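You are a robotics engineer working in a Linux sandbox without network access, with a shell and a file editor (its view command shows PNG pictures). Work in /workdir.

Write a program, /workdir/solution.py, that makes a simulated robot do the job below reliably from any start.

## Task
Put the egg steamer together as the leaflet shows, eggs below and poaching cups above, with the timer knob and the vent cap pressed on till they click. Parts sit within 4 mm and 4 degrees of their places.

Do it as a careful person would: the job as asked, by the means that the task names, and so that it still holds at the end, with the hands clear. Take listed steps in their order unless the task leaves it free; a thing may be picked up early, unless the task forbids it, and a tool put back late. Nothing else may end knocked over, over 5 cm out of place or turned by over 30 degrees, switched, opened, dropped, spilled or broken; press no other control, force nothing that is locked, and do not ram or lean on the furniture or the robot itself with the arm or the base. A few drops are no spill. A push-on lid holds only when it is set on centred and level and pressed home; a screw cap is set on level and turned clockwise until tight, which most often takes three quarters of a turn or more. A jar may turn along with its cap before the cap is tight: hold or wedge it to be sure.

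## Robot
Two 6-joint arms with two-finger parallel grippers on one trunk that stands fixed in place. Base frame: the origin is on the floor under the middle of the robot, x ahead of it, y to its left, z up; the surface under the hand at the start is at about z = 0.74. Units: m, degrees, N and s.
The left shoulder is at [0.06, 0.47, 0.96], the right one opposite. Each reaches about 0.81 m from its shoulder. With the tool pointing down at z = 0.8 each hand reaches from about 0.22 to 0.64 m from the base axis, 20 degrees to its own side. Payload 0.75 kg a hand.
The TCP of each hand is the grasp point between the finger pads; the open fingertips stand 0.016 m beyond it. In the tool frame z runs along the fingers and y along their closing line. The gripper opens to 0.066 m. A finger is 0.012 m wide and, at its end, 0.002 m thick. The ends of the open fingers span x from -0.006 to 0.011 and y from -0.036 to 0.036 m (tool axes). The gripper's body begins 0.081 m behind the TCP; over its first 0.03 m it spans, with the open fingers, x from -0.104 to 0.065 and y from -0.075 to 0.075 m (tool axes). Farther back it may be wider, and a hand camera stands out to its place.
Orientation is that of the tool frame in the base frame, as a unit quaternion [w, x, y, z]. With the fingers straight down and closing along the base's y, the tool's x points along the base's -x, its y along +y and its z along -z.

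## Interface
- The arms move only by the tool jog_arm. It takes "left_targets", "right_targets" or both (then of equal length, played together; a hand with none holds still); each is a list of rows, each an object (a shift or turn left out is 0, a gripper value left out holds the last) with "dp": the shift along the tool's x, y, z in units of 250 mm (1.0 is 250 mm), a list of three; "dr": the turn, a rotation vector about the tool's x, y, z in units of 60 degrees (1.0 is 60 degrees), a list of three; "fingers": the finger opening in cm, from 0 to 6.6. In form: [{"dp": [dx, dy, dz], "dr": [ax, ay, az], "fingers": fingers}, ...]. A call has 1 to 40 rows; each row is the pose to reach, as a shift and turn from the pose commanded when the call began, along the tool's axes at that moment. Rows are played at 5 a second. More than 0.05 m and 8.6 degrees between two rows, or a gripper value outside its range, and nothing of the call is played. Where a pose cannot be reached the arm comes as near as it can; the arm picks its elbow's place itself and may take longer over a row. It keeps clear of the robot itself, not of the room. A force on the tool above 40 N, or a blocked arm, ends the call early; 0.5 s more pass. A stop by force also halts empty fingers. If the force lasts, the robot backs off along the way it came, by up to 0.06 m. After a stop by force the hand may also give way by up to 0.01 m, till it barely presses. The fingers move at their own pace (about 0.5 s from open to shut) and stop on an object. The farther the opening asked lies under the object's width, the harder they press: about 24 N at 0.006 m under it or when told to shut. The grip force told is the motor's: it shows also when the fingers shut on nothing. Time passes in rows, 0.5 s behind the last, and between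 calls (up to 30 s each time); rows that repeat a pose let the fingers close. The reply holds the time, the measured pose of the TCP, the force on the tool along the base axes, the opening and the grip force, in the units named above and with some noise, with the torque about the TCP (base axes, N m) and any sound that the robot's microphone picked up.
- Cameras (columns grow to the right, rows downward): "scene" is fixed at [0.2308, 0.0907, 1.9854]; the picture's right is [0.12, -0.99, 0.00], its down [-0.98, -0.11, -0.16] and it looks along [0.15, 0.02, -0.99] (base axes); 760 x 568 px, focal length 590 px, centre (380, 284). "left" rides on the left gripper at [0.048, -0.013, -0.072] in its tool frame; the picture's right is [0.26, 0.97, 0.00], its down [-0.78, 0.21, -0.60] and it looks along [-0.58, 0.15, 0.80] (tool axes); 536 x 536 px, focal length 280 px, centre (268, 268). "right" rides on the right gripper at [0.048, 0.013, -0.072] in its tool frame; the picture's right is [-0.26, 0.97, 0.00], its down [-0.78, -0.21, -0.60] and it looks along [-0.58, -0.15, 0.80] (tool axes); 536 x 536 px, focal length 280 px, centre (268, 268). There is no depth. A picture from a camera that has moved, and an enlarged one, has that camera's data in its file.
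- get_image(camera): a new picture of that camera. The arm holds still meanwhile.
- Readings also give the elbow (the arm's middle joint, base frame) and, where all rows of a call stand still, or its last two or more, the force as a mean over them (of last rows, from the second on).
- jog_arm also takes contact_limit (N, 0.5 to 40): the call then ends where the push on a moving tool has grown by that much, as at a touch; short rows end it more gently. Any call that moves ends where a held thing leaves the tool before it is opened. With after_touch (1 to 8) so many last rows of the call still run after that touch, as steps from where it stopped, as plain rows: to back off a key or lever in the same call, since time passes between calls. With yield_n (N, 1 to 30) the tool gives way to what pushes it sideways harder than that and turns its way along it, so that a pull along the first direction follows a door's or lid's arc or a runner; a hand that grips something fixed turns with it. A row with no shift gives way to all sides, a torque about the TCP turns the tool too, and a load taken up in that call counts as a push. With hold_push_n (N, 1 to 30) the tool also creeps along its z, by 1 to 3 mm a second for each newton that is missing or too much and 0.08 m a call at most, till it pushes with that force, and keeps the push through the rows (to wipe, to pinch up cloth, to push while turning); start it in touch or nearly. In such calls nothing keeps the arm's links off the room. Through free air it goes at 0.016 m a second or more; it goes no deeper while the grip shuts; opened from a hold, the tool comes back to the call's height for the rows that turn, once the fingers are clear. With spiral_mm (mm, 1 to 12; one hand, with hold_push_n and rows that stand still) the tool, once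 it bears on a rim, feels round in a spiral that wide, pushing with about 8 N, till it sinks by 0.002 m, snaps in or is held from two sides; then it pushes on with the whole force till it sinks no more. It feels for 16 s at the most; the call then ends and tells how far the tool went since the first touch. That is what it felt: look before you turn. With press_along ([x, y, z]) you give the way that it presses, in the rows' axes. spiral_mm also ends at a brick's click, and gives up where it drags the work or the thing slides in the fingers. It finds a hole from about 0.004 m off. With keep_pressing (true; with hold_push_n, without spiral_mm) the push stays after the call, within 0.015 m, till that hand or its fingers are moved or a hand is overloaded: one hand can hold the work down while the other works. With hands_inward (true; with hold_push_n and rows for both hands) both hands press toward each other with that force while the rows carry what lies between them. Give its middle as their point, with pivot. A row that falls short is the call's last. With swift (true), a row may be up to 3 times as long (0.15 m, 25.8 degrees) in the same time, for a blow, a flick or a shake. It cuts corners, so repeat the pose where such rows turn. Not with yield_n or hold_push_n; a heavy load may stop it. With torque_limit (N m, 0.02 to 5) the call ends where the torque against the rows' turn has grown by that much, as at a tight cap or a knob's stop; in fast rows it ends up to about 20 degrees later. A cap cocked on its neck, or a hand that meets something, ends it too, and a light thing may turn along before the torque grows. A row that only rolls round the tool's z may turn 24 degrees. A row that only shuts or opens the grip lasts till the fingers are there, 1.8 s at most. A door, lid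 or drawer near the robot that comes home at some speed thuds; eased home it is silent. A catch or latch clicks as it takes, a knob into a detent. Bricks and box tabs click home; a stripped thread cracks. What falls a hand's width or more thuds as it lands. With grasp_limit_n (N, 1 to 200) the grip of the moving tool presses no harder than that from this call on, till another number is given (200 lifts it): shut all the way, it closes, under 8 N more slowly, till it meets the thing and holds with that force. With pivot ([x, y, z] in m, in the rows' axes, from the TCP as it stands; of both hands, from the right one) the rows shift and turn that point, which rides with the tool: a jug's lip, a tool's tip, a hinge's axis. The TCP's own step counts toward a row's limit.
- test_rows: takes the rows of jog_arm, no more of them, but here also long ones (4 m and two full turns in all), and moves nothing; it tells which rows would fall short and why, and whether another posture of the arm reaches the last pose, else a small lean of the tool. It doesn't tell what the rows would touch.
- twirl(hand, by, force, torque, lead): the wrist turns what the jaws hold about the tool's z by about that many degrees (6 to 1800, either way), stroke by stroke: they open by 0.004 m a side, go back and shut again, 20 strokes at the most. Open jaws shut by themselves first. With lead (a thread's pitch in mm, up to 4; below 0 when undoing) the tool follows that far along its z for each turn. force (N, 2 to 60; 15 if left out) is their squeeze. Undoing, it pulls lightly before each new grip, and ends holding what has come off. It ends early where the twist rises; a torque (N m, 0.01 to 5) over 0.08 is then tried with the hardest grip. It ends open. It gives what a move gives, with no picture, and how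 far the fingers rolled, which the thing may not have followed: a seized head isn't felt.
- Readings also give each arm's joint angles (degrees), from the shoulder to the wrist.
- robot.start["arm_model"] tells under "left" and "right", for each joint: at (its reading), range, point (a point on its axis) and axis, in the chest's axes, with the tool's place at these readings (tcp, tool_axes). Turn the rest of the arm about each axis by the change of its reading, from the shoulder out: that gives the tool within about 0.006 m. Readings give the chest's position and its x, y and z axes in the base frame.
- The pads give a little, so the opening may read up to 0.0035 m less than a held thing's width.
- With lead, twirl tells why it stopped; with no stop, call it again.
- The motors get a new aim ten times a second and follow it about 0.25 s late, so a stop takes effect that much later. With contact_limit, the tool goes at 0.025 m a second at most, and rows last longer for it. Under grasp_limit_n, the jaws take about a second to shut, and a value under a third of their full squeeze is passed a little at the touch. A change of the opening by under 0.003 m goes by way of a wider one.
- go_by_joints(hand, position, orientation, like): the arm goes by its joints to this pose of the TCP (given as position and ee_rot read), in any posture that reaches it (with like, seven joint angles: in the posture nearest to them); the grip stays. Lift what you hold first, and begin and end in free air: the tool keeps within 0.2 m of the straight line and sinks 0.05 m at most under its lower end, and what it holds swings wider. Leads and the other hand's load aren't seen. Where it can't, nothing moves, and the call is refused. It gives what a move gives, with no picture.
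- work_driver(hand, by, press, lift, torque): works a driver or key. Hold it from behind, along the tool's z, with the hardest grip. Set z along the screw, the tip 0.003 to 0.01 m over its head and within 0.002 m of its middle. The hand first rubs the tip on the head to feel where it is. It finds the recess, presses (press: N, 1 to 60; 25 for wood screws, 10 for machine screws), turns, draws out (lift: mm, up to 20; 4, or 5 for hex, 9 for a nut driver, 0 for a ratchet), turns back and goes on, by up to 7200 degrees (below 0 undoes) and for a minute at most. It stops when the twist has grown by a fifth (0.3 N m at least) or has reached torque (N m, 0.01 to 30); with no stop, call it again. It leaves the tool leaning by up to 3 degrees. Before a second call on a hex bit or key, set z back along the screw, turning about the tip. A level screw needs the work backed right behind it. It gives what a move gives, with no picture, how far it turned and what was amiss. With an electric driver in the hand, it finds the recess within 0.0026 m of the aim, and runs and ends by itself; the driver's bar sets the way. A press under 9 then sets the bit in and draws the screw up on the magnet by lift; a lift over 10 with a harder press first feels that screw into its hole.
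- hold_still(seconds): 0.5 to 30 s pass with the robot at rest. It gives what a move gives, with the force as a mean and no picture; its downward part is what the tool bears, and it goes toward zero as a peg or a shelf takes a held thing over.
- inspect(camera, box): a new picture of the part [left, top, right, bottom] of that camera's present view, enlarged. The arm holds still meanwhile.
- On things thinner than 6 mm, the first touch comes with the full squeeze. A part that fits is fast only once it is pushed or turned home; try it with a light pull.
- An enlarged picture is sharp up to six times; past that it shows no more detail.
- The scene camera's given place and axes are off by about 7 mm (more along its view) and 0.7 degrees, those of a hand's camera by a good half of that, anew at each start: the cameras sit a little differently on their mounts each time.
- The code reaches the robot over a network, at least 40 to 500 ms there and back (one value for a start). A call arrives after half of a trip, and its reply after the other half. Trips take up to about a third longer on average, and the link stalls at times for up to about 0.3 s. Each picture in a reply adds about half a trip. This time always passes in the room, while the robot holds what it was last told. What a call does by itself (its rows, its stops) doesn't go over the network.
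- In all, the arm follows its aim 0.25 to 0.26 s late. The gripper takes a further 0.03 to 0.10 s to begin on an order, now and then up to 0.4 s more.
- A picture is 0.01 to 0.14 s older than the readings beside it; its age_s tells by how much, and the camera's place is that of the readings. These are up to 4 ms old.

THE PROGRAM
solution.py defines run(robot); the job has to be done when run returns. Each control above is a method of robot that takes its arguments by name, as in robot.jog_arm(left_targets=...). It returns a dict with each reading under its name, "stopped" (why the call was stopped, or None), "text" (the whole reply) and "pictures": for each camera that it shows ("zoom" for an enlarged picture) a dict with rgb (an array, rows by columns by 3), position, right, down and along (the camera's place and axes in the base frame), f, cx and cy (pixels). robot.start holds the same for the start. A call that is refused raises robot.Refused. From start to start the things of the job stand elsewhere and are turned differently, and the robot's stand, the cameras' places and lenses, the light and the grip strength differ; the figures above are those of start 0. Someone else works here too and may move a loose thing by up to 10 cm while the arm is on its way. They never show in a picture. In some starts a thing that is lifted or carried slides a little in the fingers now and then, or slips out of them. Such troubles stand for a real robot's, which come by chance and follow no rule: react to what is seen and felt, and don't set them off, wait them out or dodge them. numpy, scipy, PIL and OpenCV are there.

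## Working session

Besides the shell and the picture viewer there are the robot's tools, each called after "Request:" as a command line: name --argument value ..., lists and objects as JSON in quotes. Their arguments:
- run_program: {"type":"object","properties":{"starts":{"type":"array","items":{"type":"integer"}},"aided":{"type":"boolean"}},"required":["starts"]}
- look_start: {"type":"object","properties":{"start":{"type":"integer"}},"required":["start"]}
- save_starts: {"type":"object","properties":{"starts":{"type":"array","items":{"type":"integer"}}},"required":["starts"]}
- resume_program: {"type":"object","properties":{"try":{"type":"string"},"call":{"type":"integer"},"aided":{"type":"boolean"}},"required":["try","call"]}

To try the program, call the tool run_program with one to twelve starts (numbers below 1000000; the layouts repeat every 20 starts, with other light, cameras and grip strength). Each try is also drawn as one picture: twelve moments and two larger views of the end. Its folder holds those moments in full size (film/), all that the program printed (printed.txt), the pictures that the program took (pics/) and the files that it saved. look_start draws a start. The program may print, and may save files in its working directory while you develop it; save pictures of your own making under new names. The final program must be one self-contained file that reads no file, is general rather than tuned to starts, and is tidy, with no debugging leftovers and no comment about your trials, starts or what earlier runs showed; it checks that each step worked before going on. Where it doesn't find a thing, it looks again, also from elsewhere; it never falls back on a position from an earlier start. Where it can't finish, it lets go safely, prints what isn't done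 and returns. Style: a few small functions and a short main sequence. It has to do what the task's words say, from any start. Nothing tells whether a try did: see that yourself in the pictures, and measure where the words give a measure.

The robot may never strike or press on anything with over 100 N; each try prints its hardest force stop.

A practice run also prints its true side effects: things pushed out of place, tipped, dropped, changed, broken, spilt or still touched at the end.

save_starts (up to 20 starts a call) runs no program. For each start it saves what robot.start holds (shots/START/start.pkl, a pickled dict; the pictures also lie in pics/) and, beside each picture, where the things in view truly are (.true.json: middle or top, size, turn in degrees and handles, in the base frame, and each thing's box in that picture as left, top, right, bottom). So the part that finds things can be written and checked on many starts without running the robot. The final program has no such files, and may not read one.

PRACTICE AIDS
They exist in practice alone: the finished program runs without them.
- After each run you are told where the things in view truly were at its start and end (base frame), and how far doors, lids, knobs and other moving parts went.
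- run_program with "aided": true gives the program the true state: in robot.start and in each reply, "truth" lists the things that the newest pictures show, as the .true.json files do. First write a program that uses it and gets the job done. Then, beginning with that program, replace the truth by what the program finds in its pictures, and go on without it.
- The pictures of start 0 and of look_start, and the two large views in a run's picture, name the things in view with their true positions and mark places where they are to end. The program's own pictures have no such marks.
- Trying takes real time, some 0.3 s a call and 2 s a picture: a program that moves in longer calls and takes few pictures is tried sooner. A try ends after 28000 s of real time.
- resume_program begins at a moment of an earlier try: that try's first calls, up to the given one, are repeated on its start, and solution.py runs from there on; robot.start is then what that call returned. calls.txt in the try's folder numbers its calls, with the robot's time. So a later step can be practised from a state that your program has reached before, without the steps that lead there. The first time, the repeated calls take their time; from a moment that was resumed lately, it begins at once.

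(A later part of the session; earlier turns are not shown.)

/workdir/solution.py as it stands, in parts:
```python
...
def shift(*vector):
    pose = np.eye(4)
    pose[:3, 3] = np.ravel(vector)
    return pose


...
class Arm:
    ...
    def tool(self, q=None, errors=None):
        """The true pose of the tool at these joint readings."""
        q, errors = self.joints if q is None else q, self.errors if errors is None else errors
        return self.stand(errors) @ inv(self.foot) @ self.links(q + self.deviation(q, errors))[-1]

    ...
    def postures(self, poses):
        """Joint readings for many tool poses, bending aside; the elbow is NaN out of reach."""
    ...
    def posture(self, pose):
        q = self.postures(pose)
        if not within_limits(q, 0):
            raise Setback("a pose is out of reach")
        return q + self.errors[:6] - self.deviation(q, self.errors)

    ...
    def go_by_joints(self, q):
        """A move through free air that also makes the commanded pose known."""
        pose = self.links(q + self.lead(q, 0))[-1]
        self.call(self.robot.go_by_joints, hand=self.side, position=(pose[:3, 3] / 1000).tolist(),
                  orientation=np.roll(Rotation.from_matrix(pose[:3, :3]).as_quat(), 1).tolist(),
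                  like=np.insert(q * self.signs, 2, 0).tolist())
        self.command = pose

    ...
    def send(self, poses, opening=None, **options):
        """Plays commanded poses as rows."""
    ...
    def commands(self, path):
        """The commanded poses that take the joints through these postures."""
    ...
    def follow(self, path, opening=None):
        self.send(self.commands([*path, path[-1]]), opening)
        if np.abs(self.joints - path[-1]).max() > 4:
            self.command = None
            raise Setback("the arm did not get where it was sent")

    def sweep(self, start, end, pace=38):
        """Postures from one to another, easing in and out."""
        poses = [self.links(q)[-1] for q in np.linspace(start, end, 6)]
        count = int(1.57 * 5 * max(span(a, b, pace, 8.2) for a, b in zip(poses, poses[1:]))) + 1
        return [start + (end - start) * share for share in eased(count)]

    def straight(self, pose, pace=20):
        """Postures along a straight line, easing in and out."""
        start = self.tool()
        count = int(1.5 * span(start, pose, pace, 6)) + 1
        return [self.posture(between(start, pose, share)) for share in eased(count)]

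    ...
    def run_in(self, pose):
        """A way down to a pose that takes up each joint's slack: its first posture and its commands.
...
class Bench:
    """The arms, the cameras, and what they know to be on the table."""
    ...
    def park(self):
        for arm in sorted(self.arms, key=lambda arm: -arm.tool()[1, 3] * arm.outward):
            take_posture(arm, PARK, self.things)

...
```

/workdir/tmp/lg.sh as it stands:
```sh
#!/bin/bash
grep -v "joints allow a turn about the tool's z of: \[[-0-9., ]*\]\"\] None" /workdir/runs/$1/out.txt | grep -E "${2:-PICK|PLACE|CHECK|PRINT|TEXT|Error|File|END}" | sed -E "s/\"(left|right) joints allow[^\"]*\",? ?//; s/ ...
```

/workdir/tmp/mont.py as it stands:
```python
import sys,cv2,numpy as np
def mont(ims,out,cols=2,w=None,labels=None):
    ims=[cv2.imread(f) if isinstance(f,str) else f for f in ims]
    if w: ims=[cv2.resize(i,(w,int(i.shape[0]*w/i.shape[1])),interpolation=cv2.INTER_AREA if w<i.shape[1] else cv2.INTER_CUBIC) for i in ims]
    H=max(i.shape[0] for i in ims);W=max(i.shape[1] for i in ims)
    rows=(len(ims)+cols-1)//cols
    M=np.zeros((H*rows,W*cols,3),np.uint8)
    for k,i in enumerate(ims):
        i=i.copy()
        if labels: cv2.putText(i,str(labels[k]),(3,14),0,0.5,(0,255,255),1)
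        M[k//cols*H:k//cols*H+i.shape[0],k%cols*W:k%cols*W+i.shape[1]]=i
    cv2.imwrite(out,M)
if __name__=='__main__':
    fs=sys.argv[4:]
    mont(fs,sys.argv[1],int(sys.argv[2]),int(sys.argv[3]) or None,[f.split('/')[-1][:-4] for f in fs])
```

```bash
cd /workdir; cat dev/j_plan.py dev/k_act.py
```

```text
# ---------------------------------------------------------------- planning

# How each part is pinched: the opening, and pairs of a height on its axis and the depth past the TCP that meets it.
PINCHES = {
    "knob": (34, [(13, 9)]), "beaker": (38, [(46, 6), (32, 6)]), "rack": (17, [(55, 8)]), "egg": (41, [(26, 7)]),
    "ring": (3, [(48, 6)]), "tier": (17, [(49, 8)]), "cup": (46, [(23, 8)]), "lid": (31, [(77, 9)]),
    "cap": (28, [(11, 9)]),
}
# Weaker pinches for where there is no other way: with the very tips, or skewed by an angle against the axis.
MAKESHIFTS = {"knob": [(15, 13, 0)], "beaker": [(54, 13, 0)], "cup": [(26, 13, 0)], "cap": [(13, 12, 0), (14, 15.5, 0)],
              "egg": [(29, 14, 0), (27, 6, -25), (27, 6, 25)]}
# In the leaflet's order: what bears each part, its places and its height on that, and how deep it goes in.
SEATS = {
    "knob": ("base", [SPINDLE], 34, 11), "beaker": ("base", [WELL], 22, 12), "rack": ("base", [(0, 0)], 40.5, 12),
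    "egg": ("rack", RACK_HOLES, 7.5, 4), "ring": ("base", [(0, 0)], 58, 7), "tier": ("ring", [(0, 0)], 53, 7),
    "cup": ("tier", TIER_POCKETS, 7, 10), "lid": ("tier", [(0, 0)], 11, 7), "cap": ("lid", [(0, 0)], 85, 8),
}
LEG_COST, BLOCKER_COST = 6, 16
Leg = collections.namedtuple("Leg", "arm first last stop")  # first and last are the tool's poses


class Stop:
    """A pose where a part may be taken or left. A seat rides on its support."""

    def __init__(self, offset, support=None, depth=0, cost=0):
        self.offset, self.support, self.depth, self.cost = offset, support, depth, cost

    @property
    def pose(self):
        return self.support.pose @ self.offset if self.support else self.offset


def seats(kind, things):
    support, places, height, depth = SEATS[kind]
    return [Stop(shift(*at, height), of_kind(things, support)[0], depth) for at in places]


def opening_for(kind, margin=1):
    return PINCHES[kind][0] + round(3 + 4 * margin)


@functools.cache
def spins(kind):
    """The turns that leave a part looking the same."""
    return np.array([rot_z(angle) for angle in range(0, 360, SYMMETRY.get(kind, 9))])


@functools.cache
def holds(kind, makeshift=False):
    """The tool's poses in the part's frame, spins aside."""
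    pinches = MAKESHIFTS.get(kind, []) if makeshift else [(*pinch, 0) for pinch in PINCHES[kind][1]]
    poses = np.reshape([rot_z(around) @ shift(0, aside, height) @ turn([skew, 0, 0]) @ rot_y(lean) @ shift(-2.4, 0, -depth)
                        for around in range(0, SYMMETRY.get(kind, 9), 9)
                        for aside in ((-83.5, 83.5) if kind == "ring" else (0,))
                        for height, depth, skew in pinches
                        for lean in (range(112, 249, 4) if kind in LARGE else range(0, 360, 6 if skew else 3))], (-1, 4, 4))
    return poses[gaps(poses, hand_shape(opening_for(kind)).skin, [Thing(kind, np.eye(4))])[:, 0] > 1]


def backed_off(tools):
    """Where the hand looks from before it goes to these poses: the wrist raised, the fingers dipped."""
    dips = np.zeros_like(tools) + np.eye(4)
    dips[..., :3, :3] = Rotation.from_rotvec(tools[..., 2, :1] * [0, -9, 0], degrees=True).as_matrix()
    return shift(0, 0, 65) @ tools @ shift(0, 0, -HAND) @ dips @ shift(0, 0, HAND)


def strain(arm, tools, margin):
    """How awkward these tool poses are for an arm; infinite where it cannot work."""
    lean = np.degrees(np.arccos(np.clip(-tools[..., 2, 2], -1, 1)))
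    slope = np.degrees(np.arcsin(np.clip(np.abs(tools[..., 2, 1]), 0, 1)))
    costs, level = np.full(lean.shape, np.inf), (lean < 72 - 5 * margin) & (slope < 30 - 8 * margin)
    q = arm.postures(tools[level])
    usable = within_limits(q, margin) & within_limits(arm.postures(backed_off(tools[level])), margin / 2)
    cost = ((lean[level] / 40) ** 2 + (slope[level] / 10) ** 2 + (q[:, 3] / 60) ** 2 + (q[:, 5] / 170) ** 2
            + np.exp((30 - q[:, 2]) / 6) + np.exp((q[:, 1] - 67) / 2) + np.exp((20 - q[:, 4]) / 8))
    costs[level] = np.where(usable, cost, np.inf)
    return costs


def hand_gaps(tools, opening, things):
    """The gaps that the hand leaves to each thing and the table as it comes to these poses."""
    return np.min([gaps(poses, hand_shape(opening).skin, things, 12)
                   for poses in (tools, shift(0, 0, 18) @ tools, backed_off(tools))], axis=0)


def can_give_way(thing):
    return thing.kind in KIT and thing.kind not in LARGE and not thing.seated


def crowding(tools, kind, things, margin):
    """The cost of the hand's nearness to things; small loose parts can be moved aside at a price."""
    room = hand_gaps(tools, opening_for(kind, margin), things)
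    in_the_way = (room < 1.5 * margin) & [*map(can_give_way, things), False]
    least = np.where(in_the_way, 12, room).min(1)
    return np.where(least > 1.5 * margin, 30 / (1 + np.abs(least)) ** 2, np.inf) + BLOCKER_COST * in_the_way.sum(1)


def familiarity(tools, tried):
    """A cost for poses like those that have been tried in vain."""
    return sum(3 * np.exp(-(((tools - pose)[..., :3, :] / [0.7, 0.7, 0.7, 25]) ** 2).sum((-1, -2))) for pose in tried)


def cheapest_chain(table, goal_count):
    """(stop, hold, next stop) steps from stop 0 to one of the next goal_count, and their cost.

    table holds the cost of taking or leaving the part at each stop with each hold.
    """
    to_go = np.full(len(table), np.inf)
    to_go[1:goal_count + 1] = 0
    for _ in range(4):
        holding = (table + to_go[:, None]).min(0)
        to_go = np.minimum(to_go, (table + holding).min(1) + LEG_COST)
    chain, here = [], 0
    while 0 < to_go[here] < np.inf:
        hold = np.argmin(table[here] + holding)
        chain.append((here, hold, np.argmin(table[:, hold] + to_go)))
        here = chain[-1][2]
    return chain, to_go[0]


class Route:
    """The cheapest way of a part to one of the goals, over rests where the hold or the hand changes."""

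    def __init__(self, bench, thing, goals, rests, margin):
        self.thing, self.goals, self.margin, self.others = thing, goals, margin, without(bench.things, thing)
        holder = next((arm for arm in bench.arms if arm.load is thing), None)
        special = [inv(holder.grasp)] if holder else holds(thing.kind, True) if margin < 1 else []
        grips, stops = np.array([*special, *holds(thing.kind)]), [Stop(thing.pose), *goals, *rests]
        tools = [stop.pose @ spins(thing.kind) @ grips[:, None] for stop in stops]
        costs = np.array([[strain(arm, poses, margin) + stop.cost for arm in bench.arms] for stop, poses in zip(stops, tools)])
        checked = {0} if holder else set()
        if holder:
            costs[0] = np.inf
            costs[0, bench.arms.index(holder), 0, 0] = 0
        else:
            costs[:, :, :len(special)] += LEG_COST
        while True:
            chain, self.cost = cheapest_chain(costs.min(-1).reshape(len(stops), -1), len(goals))
            unchecked = {k for here, _, there in chain for k in (here, there)} - checked
            if not unchecked:
                break
            k = min(unchecked)
            usable = np.isfinite(costs[k]).any(0)
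            costs[k][:, usable] += (crowding(tools[k][usable], thing.kind, self.others, margin)
                                    + familiarity(tools[k][usable], bench.tried))
            checked.add(k)
        self.legs = []
        for here, hold, there in chain:
            arm, grip = divmod(hold, len(grips))
            ends = [tools[k][grip, costs[k, arm, grip].argmin()] for k in (here, there)]
            self.legs.append(Leg(bench.arms[arm], *ends, stops[there]))

    def blockers(self):
        """The small parts that have to be moved aside first."""
        small = list(filter(can_give_way, self.others))
        tools = np.array([pose for leg in self.legs for pose in (leg.first, leg.last)])
        room = np.minimum(hand_gaps(tools, opening_for(self.thing.kind, self.margin), small).min(0),
                          gaps([leg.stop.pose for leg in self.legs], self.thing.shape.skin, small).min(0) - 5)
        return [thing for thing, gap in zip(small, room) if gap < 1.5 * self.margin]


def level_spots(feet, things):
    """Points on the table, the boards and the holder where these feet stand level and safe."""
    tray, furniture = of_kind(things, "tray")[0], of_kind(things, "tray", "board")
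    grid = apply(tray.pose, [(x, y, 0) for x in range(-66, 270, 11) for y in range(-594, 595, 22)])
    points = grid[:, None] + feet * [1, 1, 0]
    ground = np.where(apply(inv(tray.pose), points)[..., 0] > -102, 0, -TABLE)
    for level, thing in itertools.product((BOARD, 22), furniture):
        outside = thing.shape.distance(apply(inv(thing.pose), points + UP * (level - 4)))
        ground = np.where(outside < -3, level, np.where(outside < 3, level + 1, ground))
    heights = ground.max(1)
    reach = np.where((ground == heights[:, None] // 2 * 2)[..., None], feet @ circle(1, 12).T, -99).max(1).min(1)
    return (grid + UP * (heights // 2 * 2)[:, None])[(reach > 18) & (np.abs(grid[:, 1]) < 430)]


def rests(thing, things):
    """Stops, well spread, where a part can be left for a while."""
    kind, others, found = thing.kind, without(things, thing), []
    parts = without(others, *of_kind(others, "tray", "board"))
    price = np.array([BLOCKER_COST / 2 if can_give_way(part) and kind in LARGE else 99 for part in parts])
    upright = [rot_z(angle) for angle in range(0, SYMMETRY.get(kind, 1), 24)]
    lying = [] if kind in LARGE else [turn(polar(LYING[kind], angle)) for angle in range(0, 360, 45)]
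    for attitude in upright + lying:
        skin, on_side = apply(attitude, thing.shape.skin - UP * MIDDLE[kind]), tilt(attitude) > 1
        bottom = skin[:, 2].min()
        if kind == "egg" and not on_side:
            spots = apply(of_kind(things, "tray")[0].pose, [(*at, 22 - EGG_SINK) for at in HOLDER_HOLES])
        else:
            spots = level_spots(skin[skin[:, 2] < bottom + 1] if kind in LARGE else circle(24, 12), others)
        poses = np.array([shift(spot - UP * bottom) for spot in spots]) @ attitude @ shift(0, 0, -MIDDLE[kind])
        room = gaps(poses, thing.shape.skin, parts, 45)[:, :-1]
        costs = (room < 7) @ price + 12 / np.where(room < 7, 45, room).min(1) + 3 * on_side
        for _ in range(7 if on_side else 60):
            best = costs.argmin()
            if costs[best] < 30:
                found.append(Stop(poses[best], depth=2, cost=costs[best]))
            costs[norm(spots - spots[best], axis=1) < (130 if on_side else 50)] = 99
    return found


def hardest_seat(bench, kind):
    """The free seat that is left when, of all filled, the one easiest to get at is emptied again and again."""
    fixed = [thing for thing in bench.things if not can_give_way(thing)]
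    free = {seat: Thing(kind, seat.pose) for seat in seats(kind, fixed)
            if not any(part.seated and norm((seat.pose - part.pose)[:3, 3]) < 15 for part in of_kind(fixed, kind))}
    for filler in free.values():
        filler.seated = True

    def effort(seat):
        tools = (seat.pose @ spins(kind) @ holds(kind)[:, None]).reshape(-1, 4, 4)
        costs = np.min([strain(arm, tools, 1) for arm in bench.arms], axis=0)
        usable, others = np.isfinite(costs), fixed + without(free.values(), free[seat])
        return np.min(costs[usable] + crowding(tools[usable], kind, others, 1), initial=np.inf)
    while len(free) > 1:
        del free[min(free, key=effort)]
    return next(iter(free))


def best_route(bench, parts, goals, margins=(1, 0.6, 0.3)):
    """The route for whichever of the parts gets to a goal most easily, with the widest margin that leaves one."""
    for margin in margins:
        route = min((Route(bench, part, goals, [], margin) for part in parts), key=lambda route: route.cost)
        for part in parts:
            if route.cost > 2 * LEG_COST + (6 if len(route.legs) == 1 else BLOCKER_COST):
                route = min(route, Route(bench, part, goals, rests(part, bench.things), margin), key=lambda route: route.cost)
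        if route.legs:
            return route
    raise Setback(f"there is no way to move the {parts[0].kind}")


def next_route(bench, parts, goals):
    """The best route or, if that is blocked, the route that takes a blocker aside."""
    route = best_route(bench, parts, goals)
    blockers = route.blockers()
    if not blockers:
        return route
    needed = np.array([route.thing.middle] + [leg.stop.pose[:3, 3] for leg in route.legs])
    aside = [stop for stop in rests(blockers[0], bench.things)
             if norm((needed - stop.pose[:3, 3])[:, :2], axis=1).min() > route.thing.shape.radius + 50]
    return best_route(bench, blockers[:1], aside)


# ---------------------------------------------------------------- picking, placing and pressing

PUSH_ON = ("knob", "cap")
SQUEEZE = {"egg": 18}  # N; the other parts take the full grip


def roomy_opening(thing, tool, things):
    """The opening that best shares the room between the part inside the fingers and the things outside."""
    def tightness(opening):
        outside = hand_gaps(tool[None], opening, without(things, thing))[0]
        return np.exp(-np.r_[(opening - width) / 2, outside] / 2).sum()
    width = PINCHES[thing.kind][0]
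    return min(range(width + 4, width + 20, 3), key=tightness)


def pick(bench, thing, leg):
    arm, planned, opening = leg.arm, thing.pose, roomy_opening(thing, leg.first, bench.things)
    travel(arm, arm.posture(backed_off(leg.first)), bench.things, opening)
    bench.confirm(thing, arm)
    bench.tried.append(leg.first)
    tool = thing.pose @ inv(planned) @ leg.first
    arm.land(shift(0, 0, 8) @ tool, UP * FINGER_TIP, 0.9)
    thing.glimpse = None
    overlap = FINGER_TIP - apply(inv(tool), thing.skin)[:, 2].min()
    arm.sink_to(shift(0, 0, min(overlap - 5.5, 0)) @ tool)
    arm.grip(0, grasp_limit_n=SQUEEZE.get(thing.kind, 200))
    if abs(arm.opening - PINCHES[thing.kind][0]) > 1 + PINCHES[thing.kind][0] / 4:
        arm.grip(opening)
        raise Setback(f"the fingers missed the {thing.kind}")
    arm.load, arm.grasp = thing, inv(arm.tool()) @ thing.pose
    arm.glide(shift(0, 0, 22) @ arm.tool(), 8)


def aim(bench, arm, stop):
    """Measures the part in the fingers; returns the pose at the stop that is nearest to how it is turned now."""
    thing = arm.load
    if stop.support:
        views = bench.steamer_views(stop.support, thing, arm.side)
    else:
        views = bench.views(ball(thing.middle, thing.shape.radius + 25), arm.side)
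    if not still_holds(arm) or (not bench.refit(thing, views) and stop.support):
        raise Setback(f"the {thing.kind} has slipped")
    arm.grasp = inv(arm.tool()) @ thing.pose
    step = SYMMETRY.get(thing.kind, 0.01)
    return stop.pose @ rot_z(step * round(heading((inv(stop.pose) @ thing.pose)[:3, 0]) / step))


def line_up(bench, arm, stop):
    """Brings the held part to just above the stop, by eye; returns the tool's pose at which it will be down."""
    goal, tolerance = aim(bench, arm, stop), 0.4 if stop.support else 1.0
    for attempt in range(4):
        arm.land(shift(0, 0, stop.depth + 4) @ goal @ inv(arm.grasp), arm.grasp[:3, 3], tolerance)
        goal = aim(bench, arm, stop)
        aside, askew = norm((goal - arm.load.pose)[:2, 3]), norm(to_twist(inv(goal) @ arm.load.pose)[3:])
        if max(aside / 1.5, askew / 3) < tolerance * (1 + 0.3 * attempt):
            return goal @ inv(arm.grasp)
    raise Setback(f"the {arm.load.kind} does not line up")


def place(bench, leg):
    arm, stop, thing = leg.arm, leg.stop, leg.arm.load
    bench.tried.append(leg.last)
    travel(arm, arm.posture(shift(0, 0, stop.depth + 16) @ leg.last), bench.things)
    tool = line_up(bench, arm, stop)
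    for height in (1.5, -2.5):
        arm.sink_to(shift(0, 0, height) @ tool)
    if stop.support and (arm.tool() - tool)[2, 3] > 0.5 * stop.depth + 1:
        raise Setback(f"the {thing.kind} does not go in")
    arm.load, thing.seated = None, bool(stop.support)
    thing.seatings += thing.seated
    arm.grip(roomy_opening(thing, tool, bench.things))
    arm.glide(backed_off(tool), 14)


def still_holds(arm):
    return arm.opening > 0.4 * PINCHES[arm.load.kind][0]


def withdraw(arm):
    """Lifts the hand out of any touch, makes its commanded pose known again and notes a lost load."""
    for _ in range(3):
        with contextlib.suppress(Setback):
            arm.send(arm.commands(arm.sweep(arm.joints, raised(arm, arm.joints, arm.tool()[2, 3] + 40), 12)))
            arm.go_by_joints(arm.joints)
            break
    if arm.load and not still_holds(arm):
        arm.load.pose, arm.load = NOWHERE, None


def carry(bench, route):
    """Does a route's first leg; a part that will not go there is set down on the table."""
    thing, arm = route.thing, route.legs[0].arm
    for attempt in range(6):
        try:
            if attempt == 0:
                pick(bench, thing, route.legs[0])
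            goals = route.goals if attempt < 3 else rests(thing, bench.things)
            return place(bench, best_route(bench, [thing], goals, [route.margin / 3]).legs[0])
        except Setback as setback:
            print("Setback:", setback)
            withdraw(arm)
            if not arm.load:
                return None
    raise Setback(f"the {thing.kind} cannot be set down")


def pressing_pose(bench, thing):
    """The best arm and tool pose for pressing on a part's top, and the point of the shut fingers that does it."""
    leans = np.arange(-66, 67, 3)
    tips = np.c_[2.95 - 5.25 * np.sign(leans), 0 * leans, 0 * leans + FINGER_TIP]
    top = shift(0, 0, thing.shape.skin[:, 2].max())
    tools = thing.pose @ top @ spins(thing.kind) @ np.array([[rot_y(180 + a) @ shift(-tip)] for a, tip in zip(leans, tips)])
    costs = np.array([strain(arm, tools, 0.5) for arm in bench.arms]) + (leans[:, None] / 25) ** 2
    usable = np.isfinite(costs).any(0)
    costs[:, usable] += np.exp(4 - hand_gaps(tools[usable], 0, without(bench.things, thing)).min(1) / 2)
    arm, lean, spin = np.unravel_index(costs.argmin(), costs.shape)
    return bench.arms[arm], tools[lean, spin], tips[lean]


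def press_home(bench, thing):
    """Presses a push-on part with the shut fingers, harder and harder, until it clicks."""
    for _ in range(3):
        arm, tool, tip = pressing_pose(bench, thing)
        hold, clicks = inv(thing.pose) @ tool, arm.clicks
        try:
            travel(arm, arm.posture(backed_off(tool)), bench.things, opening_for(thing.kind))
            bench.confirm(thing, arm)
            arm.land(shift(0, 0, 6) @ thing.pose @ hold, tip, 0.9, opening=0)
            arm.sink_to(thing.pose @ hold)
            for _ in range(4):
                if arm.clicks == clicks:
                    arm.push(arm.give(-8 * UP, tip))
        except Setback as setback:
            print("Setback:", setback)
        withdraw(arm)
        bench.park()
        if arm.clicks > clicks:
            return
        set_in(bench, thing.kind)
    raise Setback(f"the {thing.kind} does not click")


# ---------------------------------------------------------------- the job

def misfit(thing, seat):
    """How far a part is from a seat, in mm or degrees, whichever is more."""
    error, step = inv(seat.pose) @ thing.pose, SYMMETRY.get(thing.kind, 0.01)
    turned = (heading(error[:3, 0]) + step / 2) % step - step / 2
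    return max(norm(thing.middle - apply(seat.pose, UP * MIDDLE[thing.kind])), np.hypot(tilt(error), turned))


def check_seats(bench, kind):
    """Measures the seated parts of a kind; those that are off count as loose again."""
    parts, places = [thing for thing in of_kind(bench.things, kind) if thing.seated], seats(kind, bench.things)
    views = bench.steamer_views(places[0].support, parts[0]) if parts else []
    for thing in parts:
        found = bench.refit(thing, views)
        seat = min(places, key=lambda seat: misfit(thing, seat))
        thing.seated = found and misfit(thing, seat) < min(2.5 + 0.5 * thing.seatings, 4)
        if thing.seated and kind in LARGE:
            facing = heading((thing if kind in SYMMETRY else bench.base).pose[:3, 0])
            thing.pose = shift(*thing.middle[:2], seat.pose[2, 3]) @ rot_z(facing)
    return all(thing.seated for thing in parts)


def set_in(bench, kind):
    """Works on the parts of one kind until all of them are seen to sit right."""
    for _ in range(7 + 4 * KIT[kind]):
        bench.review(kind)
        if not check_seats(bench, kind):
            bench.review(kind)
        loose = [thing for thing in of_kind(bench.things, kind) if not thing.seated]
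        if not loose:
            return
        carry(bench, next_route(bench, loose, [hardest_seat(bench, kind)]))
        bench.park()
    raise Setback(f"the {kind} does not come to sit right")


def prepare(bench):
    for arm in bench.arms:
        arm.go_by_joints(arm.joints)
    bench.park()
    bench.find_base()
    bench.take_stock()
    for arm in bench.arms:
        calibrate(bench.eyes, arm, bench.base, bench.things)


def run(robot):
    bench, to_do = Bench(robot), list(SEATS)
    try:
        prepare(bench)
        for kind in SEATS:
            set_in(bench, kind)
            if kind in PUSH_ON:
                press_home(bench, of_kind(bench.things, kind)[0])
            to_do.remove(kind)
        print("The steamer is assembled.")
    except Setback as setback:
        print(f"Stopped because {setback}. Not done: {', '.join(to_do)}.")
```

```bash
cd /workdir; cat dev/z_debug.py; cat tmp/par.sh; cat tmp/p1.py; cat tmp/data.py; cat tmp/lib.py | head -5; ls runs | tail -8
```

```text
# ================================================================ development only
import pickle,time,traceback,builtins,copy
np.set_printoptions(precision=1,suppress=True,linewidth=200)
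OUT=open('out.txt','w');DBG=dict(t=0,n=0,truth=None,bench=None,k=0,pic=0)
def say(*a): builtins.print('%6.1f'%DBG['t'],*a,file=OUT,flush=True)
def print(*a):
    say('PRINT',*a)
    if not str(a[0]).startswith('Setback'): builtins.print(*a)
KIND={'steamer base':'base','egg rack':'rack','brown egg':'egg','steam ring':'ring','poaching tier':'tier','poaching cup':'cup','domed lid':'lid','water beaker':'beaker','vent cap':'cap'}
class Spy:
    def __init__(s,r): s.r=r;s.start=r.start;s.Refused=r.Refused
    def __getattr__(s,name):
        def f(**k):
            r=getattr(s.r,name)(**k);DBG['n']+=1;DBG['t']=r.get('time',DBG['t'])
            if r.get('pictures'):
                DBG['pic']+=1
                if k.get('camera')=='scene' and r.get('truth'): DBG['truth']=r['truth']
            extra=[l for l in r['text'].split('\n') if l and not l.startswith(('time','left_','right_','chest'))]
            if name not in('inspect','get_image') and (extra or r['stopped']): say('   TEXT',DBG['n'],name,extra,r['stopped'],[x for x in r if 'sound' in x])
            return r
        return f
def true_base():
    t=[t for t in DBG['truth'] or [] if 'base' in t['name']]
    if t: DBG['tb']=shift(t[0]['centre'][0]*1000,t[0]['centre'][1]*1000,741)@rot_z(t[0]['yaw'])@shift(-35.5,0,0)
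    return DBG.get('tb')
def versus(kind,pose):
    T=[t for t in DBG['truth'] or [] if KIND.get(t['name'])==kind];tb=true_base()
    if not T or tb is None: return ''
    c=apply(tb@inv(DBG['bench'].base.pose)@pose,SHAPES[kind].centre);t=min(T,key=lambda t:norm(np.array(t['centre'])*1000-c))
    return 'err %s tilt %.1f/%s'%(c-np.array(t['centre'])*1000,tilt(pose),t.get('tilt'))
def snap(tag,views,thing,pose=None):
    pose=thing.pose if pose is None else pose;ims=[];DBG['k']+=1;b=DBG['bench']
    for v in views:
        im=np.uint8(np.clip(v.rgb-8,0,255))[:,:,::-1].copy()
        for t,P,col in [(b.base,b.base.pose,(255,200,0)),(thing,pose,(0,255,0))]:
            for p in v.project(apply(P,v.visible(t.shape,P,without(b.things,t))[:,:3])): cv2.circle(im,tuple(map(int,p*16)),14,col,-1,cv2.LINE_AA,4)
        s=480/max(im.shape);im=cv2.resize(im,None,fx=s,fy=s,interpolation=cv2.INTER_AREA);o=np.zeros((480,480,3),np.uint8);o[:im.shape[0],:im.shape[1]]=im[:480,:480];ims.append(o)
    if ims: cv2.imwrite('d%03d_%s_%s.jpg'%(DBG['k'],tag,thing.kind),np.hstack(ims))
    return 'd%03d'%DBG['k']
def state():
    b=DBG['bench'];return dict(things=[(t.kind,t.pose,t.seated) for t in b.things],q=[a.joints for a in b.arms],errors=[a.errors for a in b.arms],opening=[a.opening for a in b.arms],scene=b.eyes.scene,truth=DBG['truth'],call=DBG['n'],t=DBG['t'],tried=list(b.tried),
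        load=[(b.things.index(a.load),a.grasp) if a.load else None for a in b.arms])
LOG=open('log.pkl','wb')
def log(**k): pickle.dump(k,LOG);LOG.flush()
def hook(owner,name):
    def deco(f):
        old=owner[name] if isinstance(owner,dict) else getattr(owner,name)
        new=lambda *a,**k:f(old,*a,**k)
        owner.__setitem__(name,new) if isinstance(owner,dict) else setattr(owner,name,new)
    return deco
GL=globals()
@hook(Eyes,'view')
def _(old,s,*a):
    v=old(s,*a)
    if v: v.id=DBG['pic'];log(what='view',id=v.id,camera=v.camera,pose=v.pose,focal=v.focal,centre=v.centre,**state())
    return v
@hook(Fit,'shake')
def _(old,s,*a): DBG['fit']=old(s,*a);return DBG['fit']
@hook(GL,'identify')
def _(old,kind,spot,views,things):
    f=old(kind,spot,views,things)
    if kind not in FURNITURE: say('  identify',kind,f.middle,'%.2f'%f.score,(100*f.scores).round(),versus(kind,f.pose),[v.id for v in views],snap('id',views,Thing(kind,f.pose)) if DBG.get('begun') or f.score<LEAST_SCORE[kind]*1.2 else '')
    return f
@hook(Bench,'refit')
def _(old,s,thing,views,*a):
    p=thing.pose;r=old(s,thing,views,*a);f=DBG['fit']
    say('  refit',thing.kind,r,'%.2f'%f.score,(100*f.scores).round(),'moved',f.departure(),versus(thing.kind,f.pose) if len(views)>1 else '',[v.id for v in views],snap('refit',views,thing,f.pose));return r
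@hook(Bench,'steamer_views')
def _(old,s,support,*a):
    p,p2=s.base.pose,inv(s.base.pose)@support.pose;V=old(s,support,*a)
    say('  anchor base',to_twist(inv(p)@s.base.pose)[[0,1,5]],support.kind,to_twist(inv(s.base.pose)@support.pose)[[0,1,5]],'drift',*[s.eyes.place(v.camera)[:3,3]-v.pose[:3,3] for v in V]);return V
@hook(Arm,'land')
def _(old,s,pose,point,*a,**k):
    n=DBG['n']
    try: old(s,pose,point,*a,**k)
    finally: say('  land',DBG['n']-n,'miss',apply(s.tool(),point)-apply(pose,point),'q',s.joints.round())
@hook(Arm,'sink_to')
def _(old,s,pose): old(s,pose);say('  sunk',(s.tool()-pose)[:3,3],'F',s.reply[s.side+'_contact_force'])
@hook(Arm,'give')
def _(old,s,f,p): g=old(s,f,p);say('  give',g,'tip',apply(s.tool(),p),'F',s.reply[s.side+'_contact_force']);return g
@hook(Arm,'grip')
def _(old,s,o,**k): old(s,o,**k);say('  grip',o,'->%.1f'%s.opening,s.reply[s.side+'_finger_force'])
@hook(GL,'aim')
def _(old,b,arm,stop): g=old(b,arm,stop);say('  aim miss',(arm.load.pose-g)[:3,3],to_twist(arm.load.pose@inv(g))[3:]);return g
@hook(GL,'withdraw')
def _(old,arm): say('  withdraw from',arm.tool()[:3,3],'F',arm.reply[arm.side+'_contact_force']);old(arm)
@hook(GL,'pick')
def _(old,b,thing,leg):
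    DBG['begun']=1;log(what='pick',**state());say('PICK',thing.kind,leg.arm.side,thing.middle.round(),'tilt %.0f lean %.0f'%(tilt(thing.pose),180-tilt(leg.first)),'call',DBG['n'],'cpu %.0f'%time.process_time());old(b,thing,leg)
@hook(GL,'place')
def _(old,b,leg):
    say('PLACE',leg.arm.load.kind,'seat' if leg.stop.support else 'rest',leg.stop.pose[:3,3].round(),'tilt %.0f lean %.0f'%(tilt(leg.stop.pose),180-tilt(leg.last)),'call',DBG['n']);old(b,leg)
@hook(GL,'check_seats')
def _(old,b,kind):
    DBG['mis']=[];r=old(b,kind)
    if DBG['mis']: say('CHECK',kind,r,np.array(DBG['mis'][len(SEATS[kind][1])::len(SEATS[kind][1])+1]))
    return r
@hook(GL,'misfit')
def _(old,t,seat):
    m=old(t,seat);DBG['mis'].append(m)
    if len(DBG['mis'])%(len(SEATS[t.kind][1])+1)==0: say('  misfit',to_twist(inv(seat.pose)@t.pose)[:3],'tilt %.1f'%tilt(inv(seat.pose)@t.pose))
    return m
@hook(GL,'calibrate')
def _(old,eyes,arm,*a): old(eyes,arm,*a);say('calibrated',arm.side,arm.errors)
def final_truth(b):
    b.eyes.view('scene');tb=true_base()
    for t in DBG['truth'] or []:
        if t['name'] in KIND: say('TRUE',KIND[t['name']],apply(inv(tb),np.array(t['centre'])*1000)-SHAPES[KIND[t['name']]].centre*[0,0,1],'tilt',t.get('tilt'),'yaw',round(t['yaw']-heading(tb[:3,0])))
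@hook(Bench,'__init__')
def _(old,s,r): DBG['bench']=s;old(s,r)
@hook(GL,'run')
def _(old,robot):
    log(what='start',start={k:v for k,v in robot.start.items()})
    try: old(Spy(robot));final_truth(DBG['bench'])
    except Exception: say(traceback.format_exc());builtins.print(traceback.format_exc()[-300:])
    say('END cpu',time.process_time())
#!/bin/bash
# par.sh script : run on starts 20..39 in two halves
cd /workdir/tmp; cat ../dev/[a-w]_*.py > lib.py; export NOCAT=1 OMP_NUM_THREADS=1 OPENBLAS_NUM_THREADS=1
python $1 $(seq 20 29) > o1.txt 2>&1 & python $1 $(seq 30 39) > o2.txt 2>&1; wait; cat o1.txt o2.txt
from data import *
KN=pickle.load(open('knobs.pkl','rb'))
class B: pass
def bench_of(n):
    d=Data(n);b=B();b.arms=d.arms;b.tried=[]
    for a,e in zip(d.arms,d.P[-1]['errors']): a.errors=e
    b.things=[Thing('trunk',np.eye(4))]+[Thing(*f) for f in pickle.load(open(f'furn{n}.pkl','rb'))]+[Thing(k,shift(0,0,1)@p) for k,p in pickle.load(open(f'fine{n}.pkl','rb')) if k not in FURNITURE]
    b.base=of_kind(b.things,'base')[0];return b
def why(b,thing,pose):
    k=thing.kind;tools=(pose@spins(k)@holds(k)[:,None]);oth=without(b.things,thing);out=f'\n   {k} at {pose[:3,3].round()} tilt {tilt(pose):.0f} head {heading(pose[:3,2]):.0f}:'
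    for a in b.arms:
        c=strain(a,tools,1);u=np.isfinite(c);out+=f' {a.side} {u.sum()}'
        if u.any():
            g=hand_gaps(tools[u],opening_for(k),oth);i=g.min(1).argmax();out+=f" best gap {g[i].min():.1f} {([t.kind for t in oth]+['T'])[g[i].argmin()]}"
            c[u]+=crowding(tools[u],k,oth,1);ok=np.isfinite(c).any(1);out+=' leans '+','.join('%d'%round(np.degrees(np.arctan2(-h[0,2],-h[2,2]))) for h in holds(k)[ok])
    return out
def lean(T): return 180-tilt(T)
if __name__=='__main__':
  for n in map(int,sys.argv[1:]):
    b=bench_of(n);s='';t0=time.time();legs=0
    for kind in SEATS:
        s+=f' {kind}:'
        for it in range(14):
            loose=[t for t in of_kind(b.things,kind) if not t.seated]
            if not loose: break
            free=[x for x in seats(kind,b.things) if all(norm((x.pose-t.pose)[:3,3])>15 for t in of_kind(b.things,kind))]
            free=[hardest_seat(b,kind)]
            try: r=next_route(b,loose,free)
            except Setback as e: s+=" FAIL "+str(e)+why(b,loose[0],loose[0].pose)+why(b,loose[0],free[0].pose)+'\n';loose[0].pose=free[0].pose;loose[0].seated=True;continue
            L=r.legs[0];legs+=1;s+=' %s%s%d/%d%s'%('['+r.thing.kind+']' if r.thing.kind!=kind else '',L.arm.side[0],lean(L.first),lean(L.last),'=%.0f'%(r.cost-6) if L.stop.support else '~' if tilt(L.stop.pose)>9 else '>')
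            s+='' if r.margin==1 else '(m%s)'%r.margin;r.thing.pose=L.stop.pose;r.thing.seated=L.stop.support is not None
    print(n,legs,round(time.time()-t0),s,flush=True)
import pickle,sys,time,glob,os
os.system('cat /workdir/dev/[a-w]_*.py > /workdir/tmp/lib.py') if not os.environ.get('NOCAT') else 0
from lib import *
import lib
from mont import mont
np.set_printoptions(precision=1,suppress=True,linewidth=200)
KIND={'steamer base':'base','egg rack':'rack','brown egg':'egg','steam ring':'ring','poaching tier':'tier','poaching cup':'cup','domed lid':'lid','water beaker':'beaker','vent cap':'cap'}
HALF={'rack':31,'egg':28.5,'ring':30,'tier':28,'cup':15,'lid':46.5,'beaker':30,'cap':8,'knob':10}
class Data:
    def __init__(s,n):
        run=sorted(glob.glob(f'/workdir/runs/01[01]_start{n}'))[0];L=pickle.load(open(run+'/log.pkl','rb'));s.end=L[-1];s.P=L[:-1];s.start=s.end['start']
        fs=sorted(glob.glob(run+'/pics/*.png'),key=lambda f:int(f.split('/')[-1].split('_')[0]))[3:];assert len(fs)==len(s.P)
        for e,f in zip(s.P,fs): e['file']=f
        if n==25: s.P[-1]['errors']=pickle.load(open('/workdir/tmp/err25.pkl','rb')) if os.path.exists('/workdir/tmp/err25.pkl') else s.P[-1]['errors']
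        s.arms=[Arm(s,x) for x in('left','right')];s.G=s.end['gauge'];s.base=Thing('base',s.end['base'])
        s.truth=[dict(t,kind=KIND[t['name']],c=apply(s.G,np.array(t['centre'])*1000)) for t in s.tag('whole2')[0]['truth'] if t['name'] in KIND]
    def tag(s,t): return [e for e in s.P if e['tag']==t]
    def view(s,e):
        v=View(dict(e['pic'],rgb=cv2.imread(e['file'])[:,:,::-1]))
        for a,q,er,o in zip(s.arms,e['q'],s.P[-1]['errors'],e['opening']):
            a.joints,a.errors,a.opening=q,er,o
            if a.side==e['cam']: v.pose=a.tool()@a.lens();v.blockers.append((fingers_shape(round(o)),a.tool()))
            else: v.blockers+=a.bodies()
        if e['cam']=='scene': v.pose=s.end['scene']
        return v
def draw(v,items,gain=1):
    im=np.uint8(np.clip((v.rgb-8)*gain,0,255))[:,:,::-1].copy()
    for kind,pose,*o in items:
        rows=v.visible(SHAPES[kind],pose,*o)
        for p in v.project(apply(pose,rows[:,:3])): cv2.circle(im,tuple(np.int32(p*16)),12,(0,255,0),-1,cv2.LINE_AA,4)
    return im
"""Assembles the egg steamer in the leaflet's order. Lengths are in mm, angles in degrees."""
import collections
import contextlib
import functools
import itertools
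011_start37
011_start38
011_start39
012_start10
013_start20
013_start22
013_start24
013_start30
```

```bash
cd /workdir; tmp/lg.sh 013_start22 'PICK|PLACE|land|aim miss|sunk|PRINT' 150 | head -90
```

```text
 180.6 PICK knob right [521. -281. 765.] tilt 1 lean 1 call 111 cpu 53
 218.9 land 2 miss [0.4 0.1 -0.3] q [23. 43. 78. -0. 58. 2.]
 220.2 sunk [0.7 0.5 -0.9] F [1.3, -1.2, 1.2]
 223.7 PLACE knob seat [494. -104. 775.] tilt 0 lean 0 call 118
 227.3 aim miss [0.3 1.9 21.8] [0.4 0.4 -0. ]
 230.6 land 1 miss [-0. -0.2 -0.2] q [41. 56. 46. -1. 77. 2.]
 230.6 aim miss [-0.2 -0.4 14.6] [-1.9 0.8 0. ]
 242.1 land 5 miss [0.7 0.6 -0.2] q [41. 55. 49. -1. 74. 1.]
 242.1 PRINT Setback: the hand does not settle
 244.7 PLACE knob seat [494. -104. 775.] tilt 0 lean 1 call 133
 248.2 aim miss [-2.4 -1.2 25.6] [2.3 0.5 0. ]
 259.5 land 5 miss [-0.3 -2.2 -3.7] q [41. 57. 45. -1. 78. -61.]
 259.5 PRINT Setback: the hand does not settle
 262.2 PLACE knob seat [494. -104. 775.] tilt 0 lean 1 call 144
 268.2 aim miss [-1.8 2. 29.8] [1.2 1.4 0. ]
 279.5 land 5 miss [-0.1 -0.3 1.1] q [41. 55. 48. -1. 75. 64.]
 279.5 aim miss [0.3 -0.1 16.9] [-2.2 -3.1 0. ]
 290.9 land 5 miss [-0.4 0.8 -0.4] q [39. 57. 45. 3. 77. 63.]
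 290.9 PRINT Setback: the hand does not settle
 293.5 PLACE knob rest [487. -219. 740.] tilt 0 lean 3 call 163
 299.3 aim miss [-0.7 -2.5 18.7] [-0.8 1.8 0. ]
 302.8 land 1 miss [0. -0.8 0.3] q [31. 45. 78. -0. 58. -0.]
 302.8 aim miss [-0.3 1. 7.2] [-0.5 0.3 0. ]
 305.4 sunk [-0.6 1.2 1.1] F [0.4, -0.5, 4.6]
 306.6 sunk [-0.2 1.5 4.8] F [-4.0, -2.7, 10.0]
 315.4 PICK knob right [487. -219. 755.] tilt 1 lean 1 call 180 cpu 65
 325.4 land 1 miss [-0.4 -0.6 0.1] q [31. 43. 80. -0. 56. 63.]
 326.8 sunk [-1.5 -1.1 -2. ] F [-0.5, -0.9, 1.5]
 330.4 PLACE knob seat [494. -104. 774.] tilt 0 lean 0 call 186
 340.4 aim miss [-1.9 2. 22.3] [0.8 0.6 -0. ]
 351.8 land 5 miss [-0.8 -0.1 -0.1] q [41. 56. 47. -2. 76. -115.]
 351.8 PRINT Setback: the hand does not settle
 354.5 PLACE knob seat [494. -104. 774.] tilt 0 lean 1 call 198
 365.4 aim miss [-1.6 0.6 23.5] [1.8 -0.5 -0. ]
 374.6 land 4 miss [0.1 -0.2 0.3] q [41. 56. 46. -1. 77. 119.]
 374.6 aim miss [-0.1 -0.4 15.4] [-4.1 1. -0.1]
 384.0 land 4 miss [-0.1 -0.4 0.9] q [40. 52. 54. 2. 70. 117.]
 384.0 aim miss [-0.1 -0.4 15.8] [-0.1 0.1 0. ]
 386.9 sunk [-0.4 1.1 1.2] F [0.9, 1.7, 3.3]
 388.1 sunk [0.1 1.6 4.8] F [-0.8, -0.2, 8.3]
 412.2 land 3 miss [0.2 0.3 -0.9] q [40. 55. 47. 0. 74. 1.]
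 413.4 sunk [0.6 0.6 0.8] F [-1.4, -1.5, 2.5]
 440.4 land 2 miss [-0.5 0.7 -0.5] q [41. 55. 48. -0. 74. 2.]
 441.6 sunk [-0.1 0.9 0. ] F [0.0, -0.4, 1.7]
 472.7 land 4 miss [0.4 1.2 1.6] q [41. 55. 47. -0. 74. 2.]
 474.0 sunk [0.4 1.3 0.1] F [0.4, 0.6, 1.7]
 488.1 PICK beaker right [268. -119. 782.] tilt 0 lean 12 call 278 cpu 78
 502.2 land 2 miss [-0.6 -0.7 -1.1] q [62. 22. 114. -9. 33. 30.]
 503.4 sunk [-0.5 0.1 -0.1] F [0.6, 0.2, 1.5]
 506.4 PLACE beaker seat [558. -104. 763.] tilt 0 lean 12 call 285
 512.4 aim miss [-2.9 -1.5 26.5] [-0.2 0.2 -0. ]
 523.6 land 5 miss [0.5 0.8 2.3] q [37. 59. 39. -1. 69. -2.]
 523.6 PRINT Setback: the hand does not settle
 526.2 PLACE beaker seat [558. -104. 762.] tilt 0 lean 12 call 296
 528.9 aim miss [1. -0.2 29.3] [0.3 -0.1 -0. ]
 540.4 land 5 miss [0.5 -0.8 0.6] q [35. 62. 32. 7. 76. -42.]
 540.4 PRINT Setback: the hand does not settle
 543.0 PLACE beaker seat [558. -104. 762.] tilt 0 lean 12 call 307
 547.1 aim miss [0.2 -0.2 30.9] [-0.3 0.5 0. ]
 558.5 land 5 miss [-0.8 -0.7 -4.1] q [39. 64. 29. -8. 77. 37.]
 558.5 PRINT Setback: the hand does not settle
 561.1 PLACE beaker rest [367. 1. 762.] tilt 0 lean 12 call 318
 568.4 aim miss [0.4 -1.3 16. ] [0.1 -0.2 0. ]
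 575.3 land 3 miss [-0.3 -0.8 -0.3] q [58. 44. 69. -1. 54. 1.]
 575.3 aim miss [-0.3 -0.5 5.8] [-0.1 0.1 -0. ]
 577.6 sunk [-0.2 -0.2 0.2] F [0.9, 0.0, 1.5]
 578.8 sunk [0.3 -0.2 0.3] F [-0.8, -2.0, 2.7]
 589.0 PICK beaker right [367. 1. 790.] tilt 0 lean 15 call 355 cpu 94
 615.1 land 2 miss [0.1 -0.9 0.7] q [63. 53. 52. -16. 74. -89.]
 616.5 sunk [-0.9 -1.4 -0.7] F [-0.4, -0.4, 2.2]
 620.1 PLACE beaker seat [558. -104. 762.] tilt 0 lean 15 call 363
 633.1 aim miss [-1.9 -0.8 28.1] [-0.1 3.4 0. ]
 644.5 land 5 miss [0.3 -0.4 -2.3] q [34. 54. 50. 8. 61. 135.]
 644.5 PRINT Setback: the hand does not settle
 647.1 PLACE beaker seat [558. -104. 762.] tilt 0 lean 17 call 375
 660.8 aim miss [-1.2 -2. 26.6] [-0.9 -0.1 0. ]
 670.1 land 4 miss [0.4 -0. -0.5] q [40. 55. 47. -12. 63. -149.]
 670.1 aim miss [0.3 -0.3 15.3] [-0.1 -0. 0. ]
 673.1 sunk [-0.2 0.3 -1.2] F [-2.6, -2.1, 2.1]
 674.1 sunk [0.3 0.8 2.6] F [-5.2, -5.7, 2.6]
 689.1 PRINT Stopped because enough. Not done: rack, egg, ring, tier, cup, lid, cap.
```

```bash
cd /workdir; ls runs/013_start22 | head -20; sed -n 60,75p runs/013_start22/calls.txt | cut -c1-400
```

```text
calls.txt
d001_id_base.jpg
d002_refit_knob.jpg
d003_refit_knob.jpg
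d004_refit_knob.jpg
d005_refit_knob.jpg
d006_refit_knob.jpg
d007_refit_knob.jpg
d008_refit_knob.jpg
d009_refit_knob.jpg
d010_id_knob.jpg
d011_refit_knob.jpg
d012_refit_knob.jpg
d013_refit_knob.jpg
d014_refit_knob.jpg
d015_refit_knob.jpg
d016_refit_knob.jpg
d017_refit_knob.jpg
d018_refit_knob.jpg
d019_refit_knob.jpg
60 181.5 s get_image
61 181.7 s inspect
62 181.8 s inspect
63 182.0 s inspect
64 187.4 s inspect
65 187.5 s inspect
66 187.7 s inspect
67 189.5 s inspect
68 189.6 s inspect
69 189.8 s inspect
70 191.6 s inspect
71 191.8 s inspect
72 191.9 s inspect
73 192.8 s inspect
74 192.9 s inspect
75 193.1 s inspect
```

```bash
cd /workdir; cat dev/x8.py dev/x6.py; ls runs | head -30 | tr '\n' ' '; cut -c1-170 runs/012_start10/printed.txt | head -50
```

```text
np.set_printoptions(precision=1,suppress=True,linewidth=200)
def run(robot):
    b=Bench(robot)
    for a in b.arms: a.go_by_joints(a.joints)
    b.park();a=b.arms[0]
    def go(q):
        q=np.array(q,float)
        try: a.follow(a.sweep(a.joints,q))
        except Setback as e: print('SETBACK',e)
        print(q,'cmd',q+a.lead(q,1),'->',a.joints,a.tool()[:3,3],a.reply['time'])
    go([45,45,55,0,30,0]);go([45,62,52,0,15,0]);go([45,68,50,0,8,0]);go([45,70,50,0,5,0]);print(a.reply['text'][:300]);go([45,71,50,0,5,0]);go([45,72,50,0,5,0]);print(a.reply['text'][:300]);go([45,73,50,0,10,0])
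    go([45,66,50,0,2,0]);go([45,66,50,0,-8,0]);go([45,64,50,0,12,0])
    for q in([45,68,50,0,8,0],[44,69.5,50,10,5,-10]):
        P=a.tool(np.array(q,float));t=a.reply['time']
        try: a.land(shift(0,0,8)@P,[0,0,8],.6);print('landed',(a.tool()-P)[:3,3],a.reply['time']-t);a.sink_to(P);print('sunk',(a.tool()-P)[:3,3],a.joints)
        except Setback as e: print('SETBACK',e,a.joints)
import pickle,time
def run(robot):
    a=Arm(robot,'right');L=[]
    def rec(tag): L.append(dict(tag=tag,cmd=a.command.copy(),q=a.joints.copy(),foot=a.foot,r={k:v for k,v in a.reply.items() if k not in('pictures','truth')}))
    a.go_by_joints(a.joints)
    q0=np.array([-10,15,75,10,70,20.])
    a.follow([a.joints+(q0-a.joints)*t for t in eased(20)]);a.go_by_joints(q0);rec('arrive')
    rng=np.random.default_rng(0);P=a.links(q0)[-1]
    for tag,amp,n,opt in (('trans',[6,6,6,0,0,0],1,{}),('yield',[3,3,3,1,1,1],1,dict(yield_n=30)),('contact',[3,3,3,1,1,1],1,dict(contact_limit=40)),('torque',[3,3,3,1,1,1],1,dict(torque_limit=5)),('fine',[3,3,3,1,1,1],6,{})):
        a.go_by_joints(q0)
        for i in range(36):
            q=a.posture(P@from_twist(rng.uniform(-1,1,6)*amp))
            try: a.send([a.command+(q-a.command)*(k+1)/n for k in range(n)],**opt);rec(tag)
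            except Exception as e: print(tag,e);break
    pickle.dump(L,open('log.pkl','wb'))
002_start2 003_start10 003_start2 004_start10 005_start10 006_start10 007_start10 007_start2 008_start10 009_start10 010_start20 010_start21 010_start22 010_start23 010_start24 010_start25 010_start26 010_start27 010_start28 010_start29 010_start30 010_start31 011_start32 011_start33 011_start34 011_start35 011_start36 011_start37 011_start38 011_start39 [45. 45. 55.  0. 30.  0.] cmd [45.3 44.2 55.   0.2 29.9  0.3] -> [44.9 45.1 54.6  0.3 30.5 -0.1] [557.7 966.5 949.7] 16.6
[45. 62. 52.  0. 15.  0.] cmd [45.3 61.2 52.1  0.2 14.9  0.3] -> [44.9 61.9 51.9 -0.3 15.3  0.5] [571.9 979.7 801.6] 18.8
[45. 68. 50.  0.  8.  0.] cmd [45.3 67.2 50.1  0.2  7.8  0.3] -> [45.  67.9 50.1 -0.7  7.9  0.7] [574.4 983.9 759.2] 20.0
[45. 70. 50.  0.  5.  0.] cmd [45.3 69.2 50.1  0.2  4.8  0.3] -> [45.  70.  49.7 -0.3  5.3 -0.1] [573.8 983.7 743.3] 21.1
time: 21.1
left_position: [0.5736, 0.9836, 0.7433]
left_ee_rot: [0.428, -0.342, 0.818, 0.175]
left_contact_force: [-6.5, -7.3, 3.6]
left_wrist_torque: [-0.05, 0.05, 0.01]
left_gripper_width: 0.066
left_finger_force: 0.2
left_joint angles: [-45.0, 70.0, 0.0, 49.7, 0.3, 5.3, 0.1]
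left_elbow: [0.2741, 
[45. 71. 50.  0.  5.  0.] cmd [45.3 70.2 50.1  0.2  4.8  0.3] -> [45.  70.5 51.  -1.   4.5  1.6] [569.5 979.3 730.2] 22.1
[45. 72. 50.  0.  5.  0.] cmd [45.3 71.2 50.1  0.2  4.8  0.3] -> [45.  70.4 51.2 -1.1  4.4  1.7] [569.  978.8 729.3] 22.9
time: 22.9
left_position: [0.5688, 0.9787, 0.7294]
left_ee_rot: [0.419, -0.336, 0.825, 0.175]
left_contact_force: [1.8, 1.3, 1.3]
left_wrist_torque: [-0.1, 0.05, -0.01]
left_gripper_width: 0.066
left_finger_force: 0.0
left_joint angles: [-45.0, 70.5, 0.0, 51.2, 1.1, 4.4, -1.7]
left_elbow: [0.274, 0.
[45. 73. 50.  0. 10.  0.] cmd [45.3 72.2 50.1  0.2  9.9  0.3] -> [45.  70.4 52.4  0.4  7.9  0.4] [559.4 969.3 711.6] 24.1
[45. 66. 50.  0.  2.  0.] cmd [45.3 65.2 50.1  0.2  1.8  0.3] -> [45.1 62.9 53.6 -3.  -0.7  3.4] [584.5 995.7 822.7] 26.3
[45. 66. 50.  0. -8.  0.] cmd [45.3 65.2 50.1  0.2 -8.2  0.3] -> [ 44.8  63.   53.7   1.7 -10.6  -0.9] [ 596.1 1000.5  852.4] 27.5
[45. 64. 50.  0. 12.  0.] cmd [45.3 63.2 50.1  0.2 11.8  0.3] -> [44.9 62.4 53.6 -0.6  9.6  1.5] [574.1 982.  798.3] 29.1
SETBACK the hand does not settle [44.9 64.  54.1 -1.8  6.2  2.7]
SETBACK the hand does not settle [ 43.9  65.5  54.3  16.9   3.  -15.7]
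```

```bash
cd /workdir; cat > dev/x9.py <<'EOF'
import pickle
def run(robot):
    b=Bench(robot);L=[]
    for a in b.arms: a.go_by_joints(a.joints)
    b.park();a=b.arms[0];rng=np.random.default_rng(0)
    def rec(tag,P,fix): L.append(dict(tag=tag,P=P,fix=fix,cmd=a.command.copy(),qc=a.postures(a.command),q=a.joints.copy(),miss=(a.tool()-P)[:3,3],goal=a.posture(P)))
    for q in ([45,53,48,-1,75,2],[45,52,47,-1,70,64]):
        q=np.array(q,float);P=a.tool(q)
        a.follow(a.sweep(a.joints,a.posture(shift(0,0,16)@P)))
        for tag in ('same','rand'):
            for k in range(8):
                fix=rng.uniform(-1.5,1.5,3)*(tag=='rand')
                first,poses=a.run_in(P)
                a.send([shift(fix)@e for e in a.commands(a.straight(a.tool(first),12))+poses]);rec(tag,P,fix)
        for tag in ('tsame','trand'):
            for k in range(8):
                fix=rng.uniform(-1.5,1.5,3)*(tag=='trand')
                back=shift(2.2*(poses[0]-poses[-1])[:3,3])@poses[-1]
                a.send([shift(fix)@e for e in [back,back]+poses]);rec(tag,P,fix)
        for k in range(24):
            fix=np.array([[.3,0,0],[-.3,0,0],[0,.3,0],[0,-.3,0]][k//6])
            a.send([shift(fix)@a.command]*2);rec('step',P,fix)
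    pickle.dump(L,open('log.pkl','wb'))
EOF
cat dev/[a-w]_*.py dev/x9.py > solution.py
```

```text
(no output)
```

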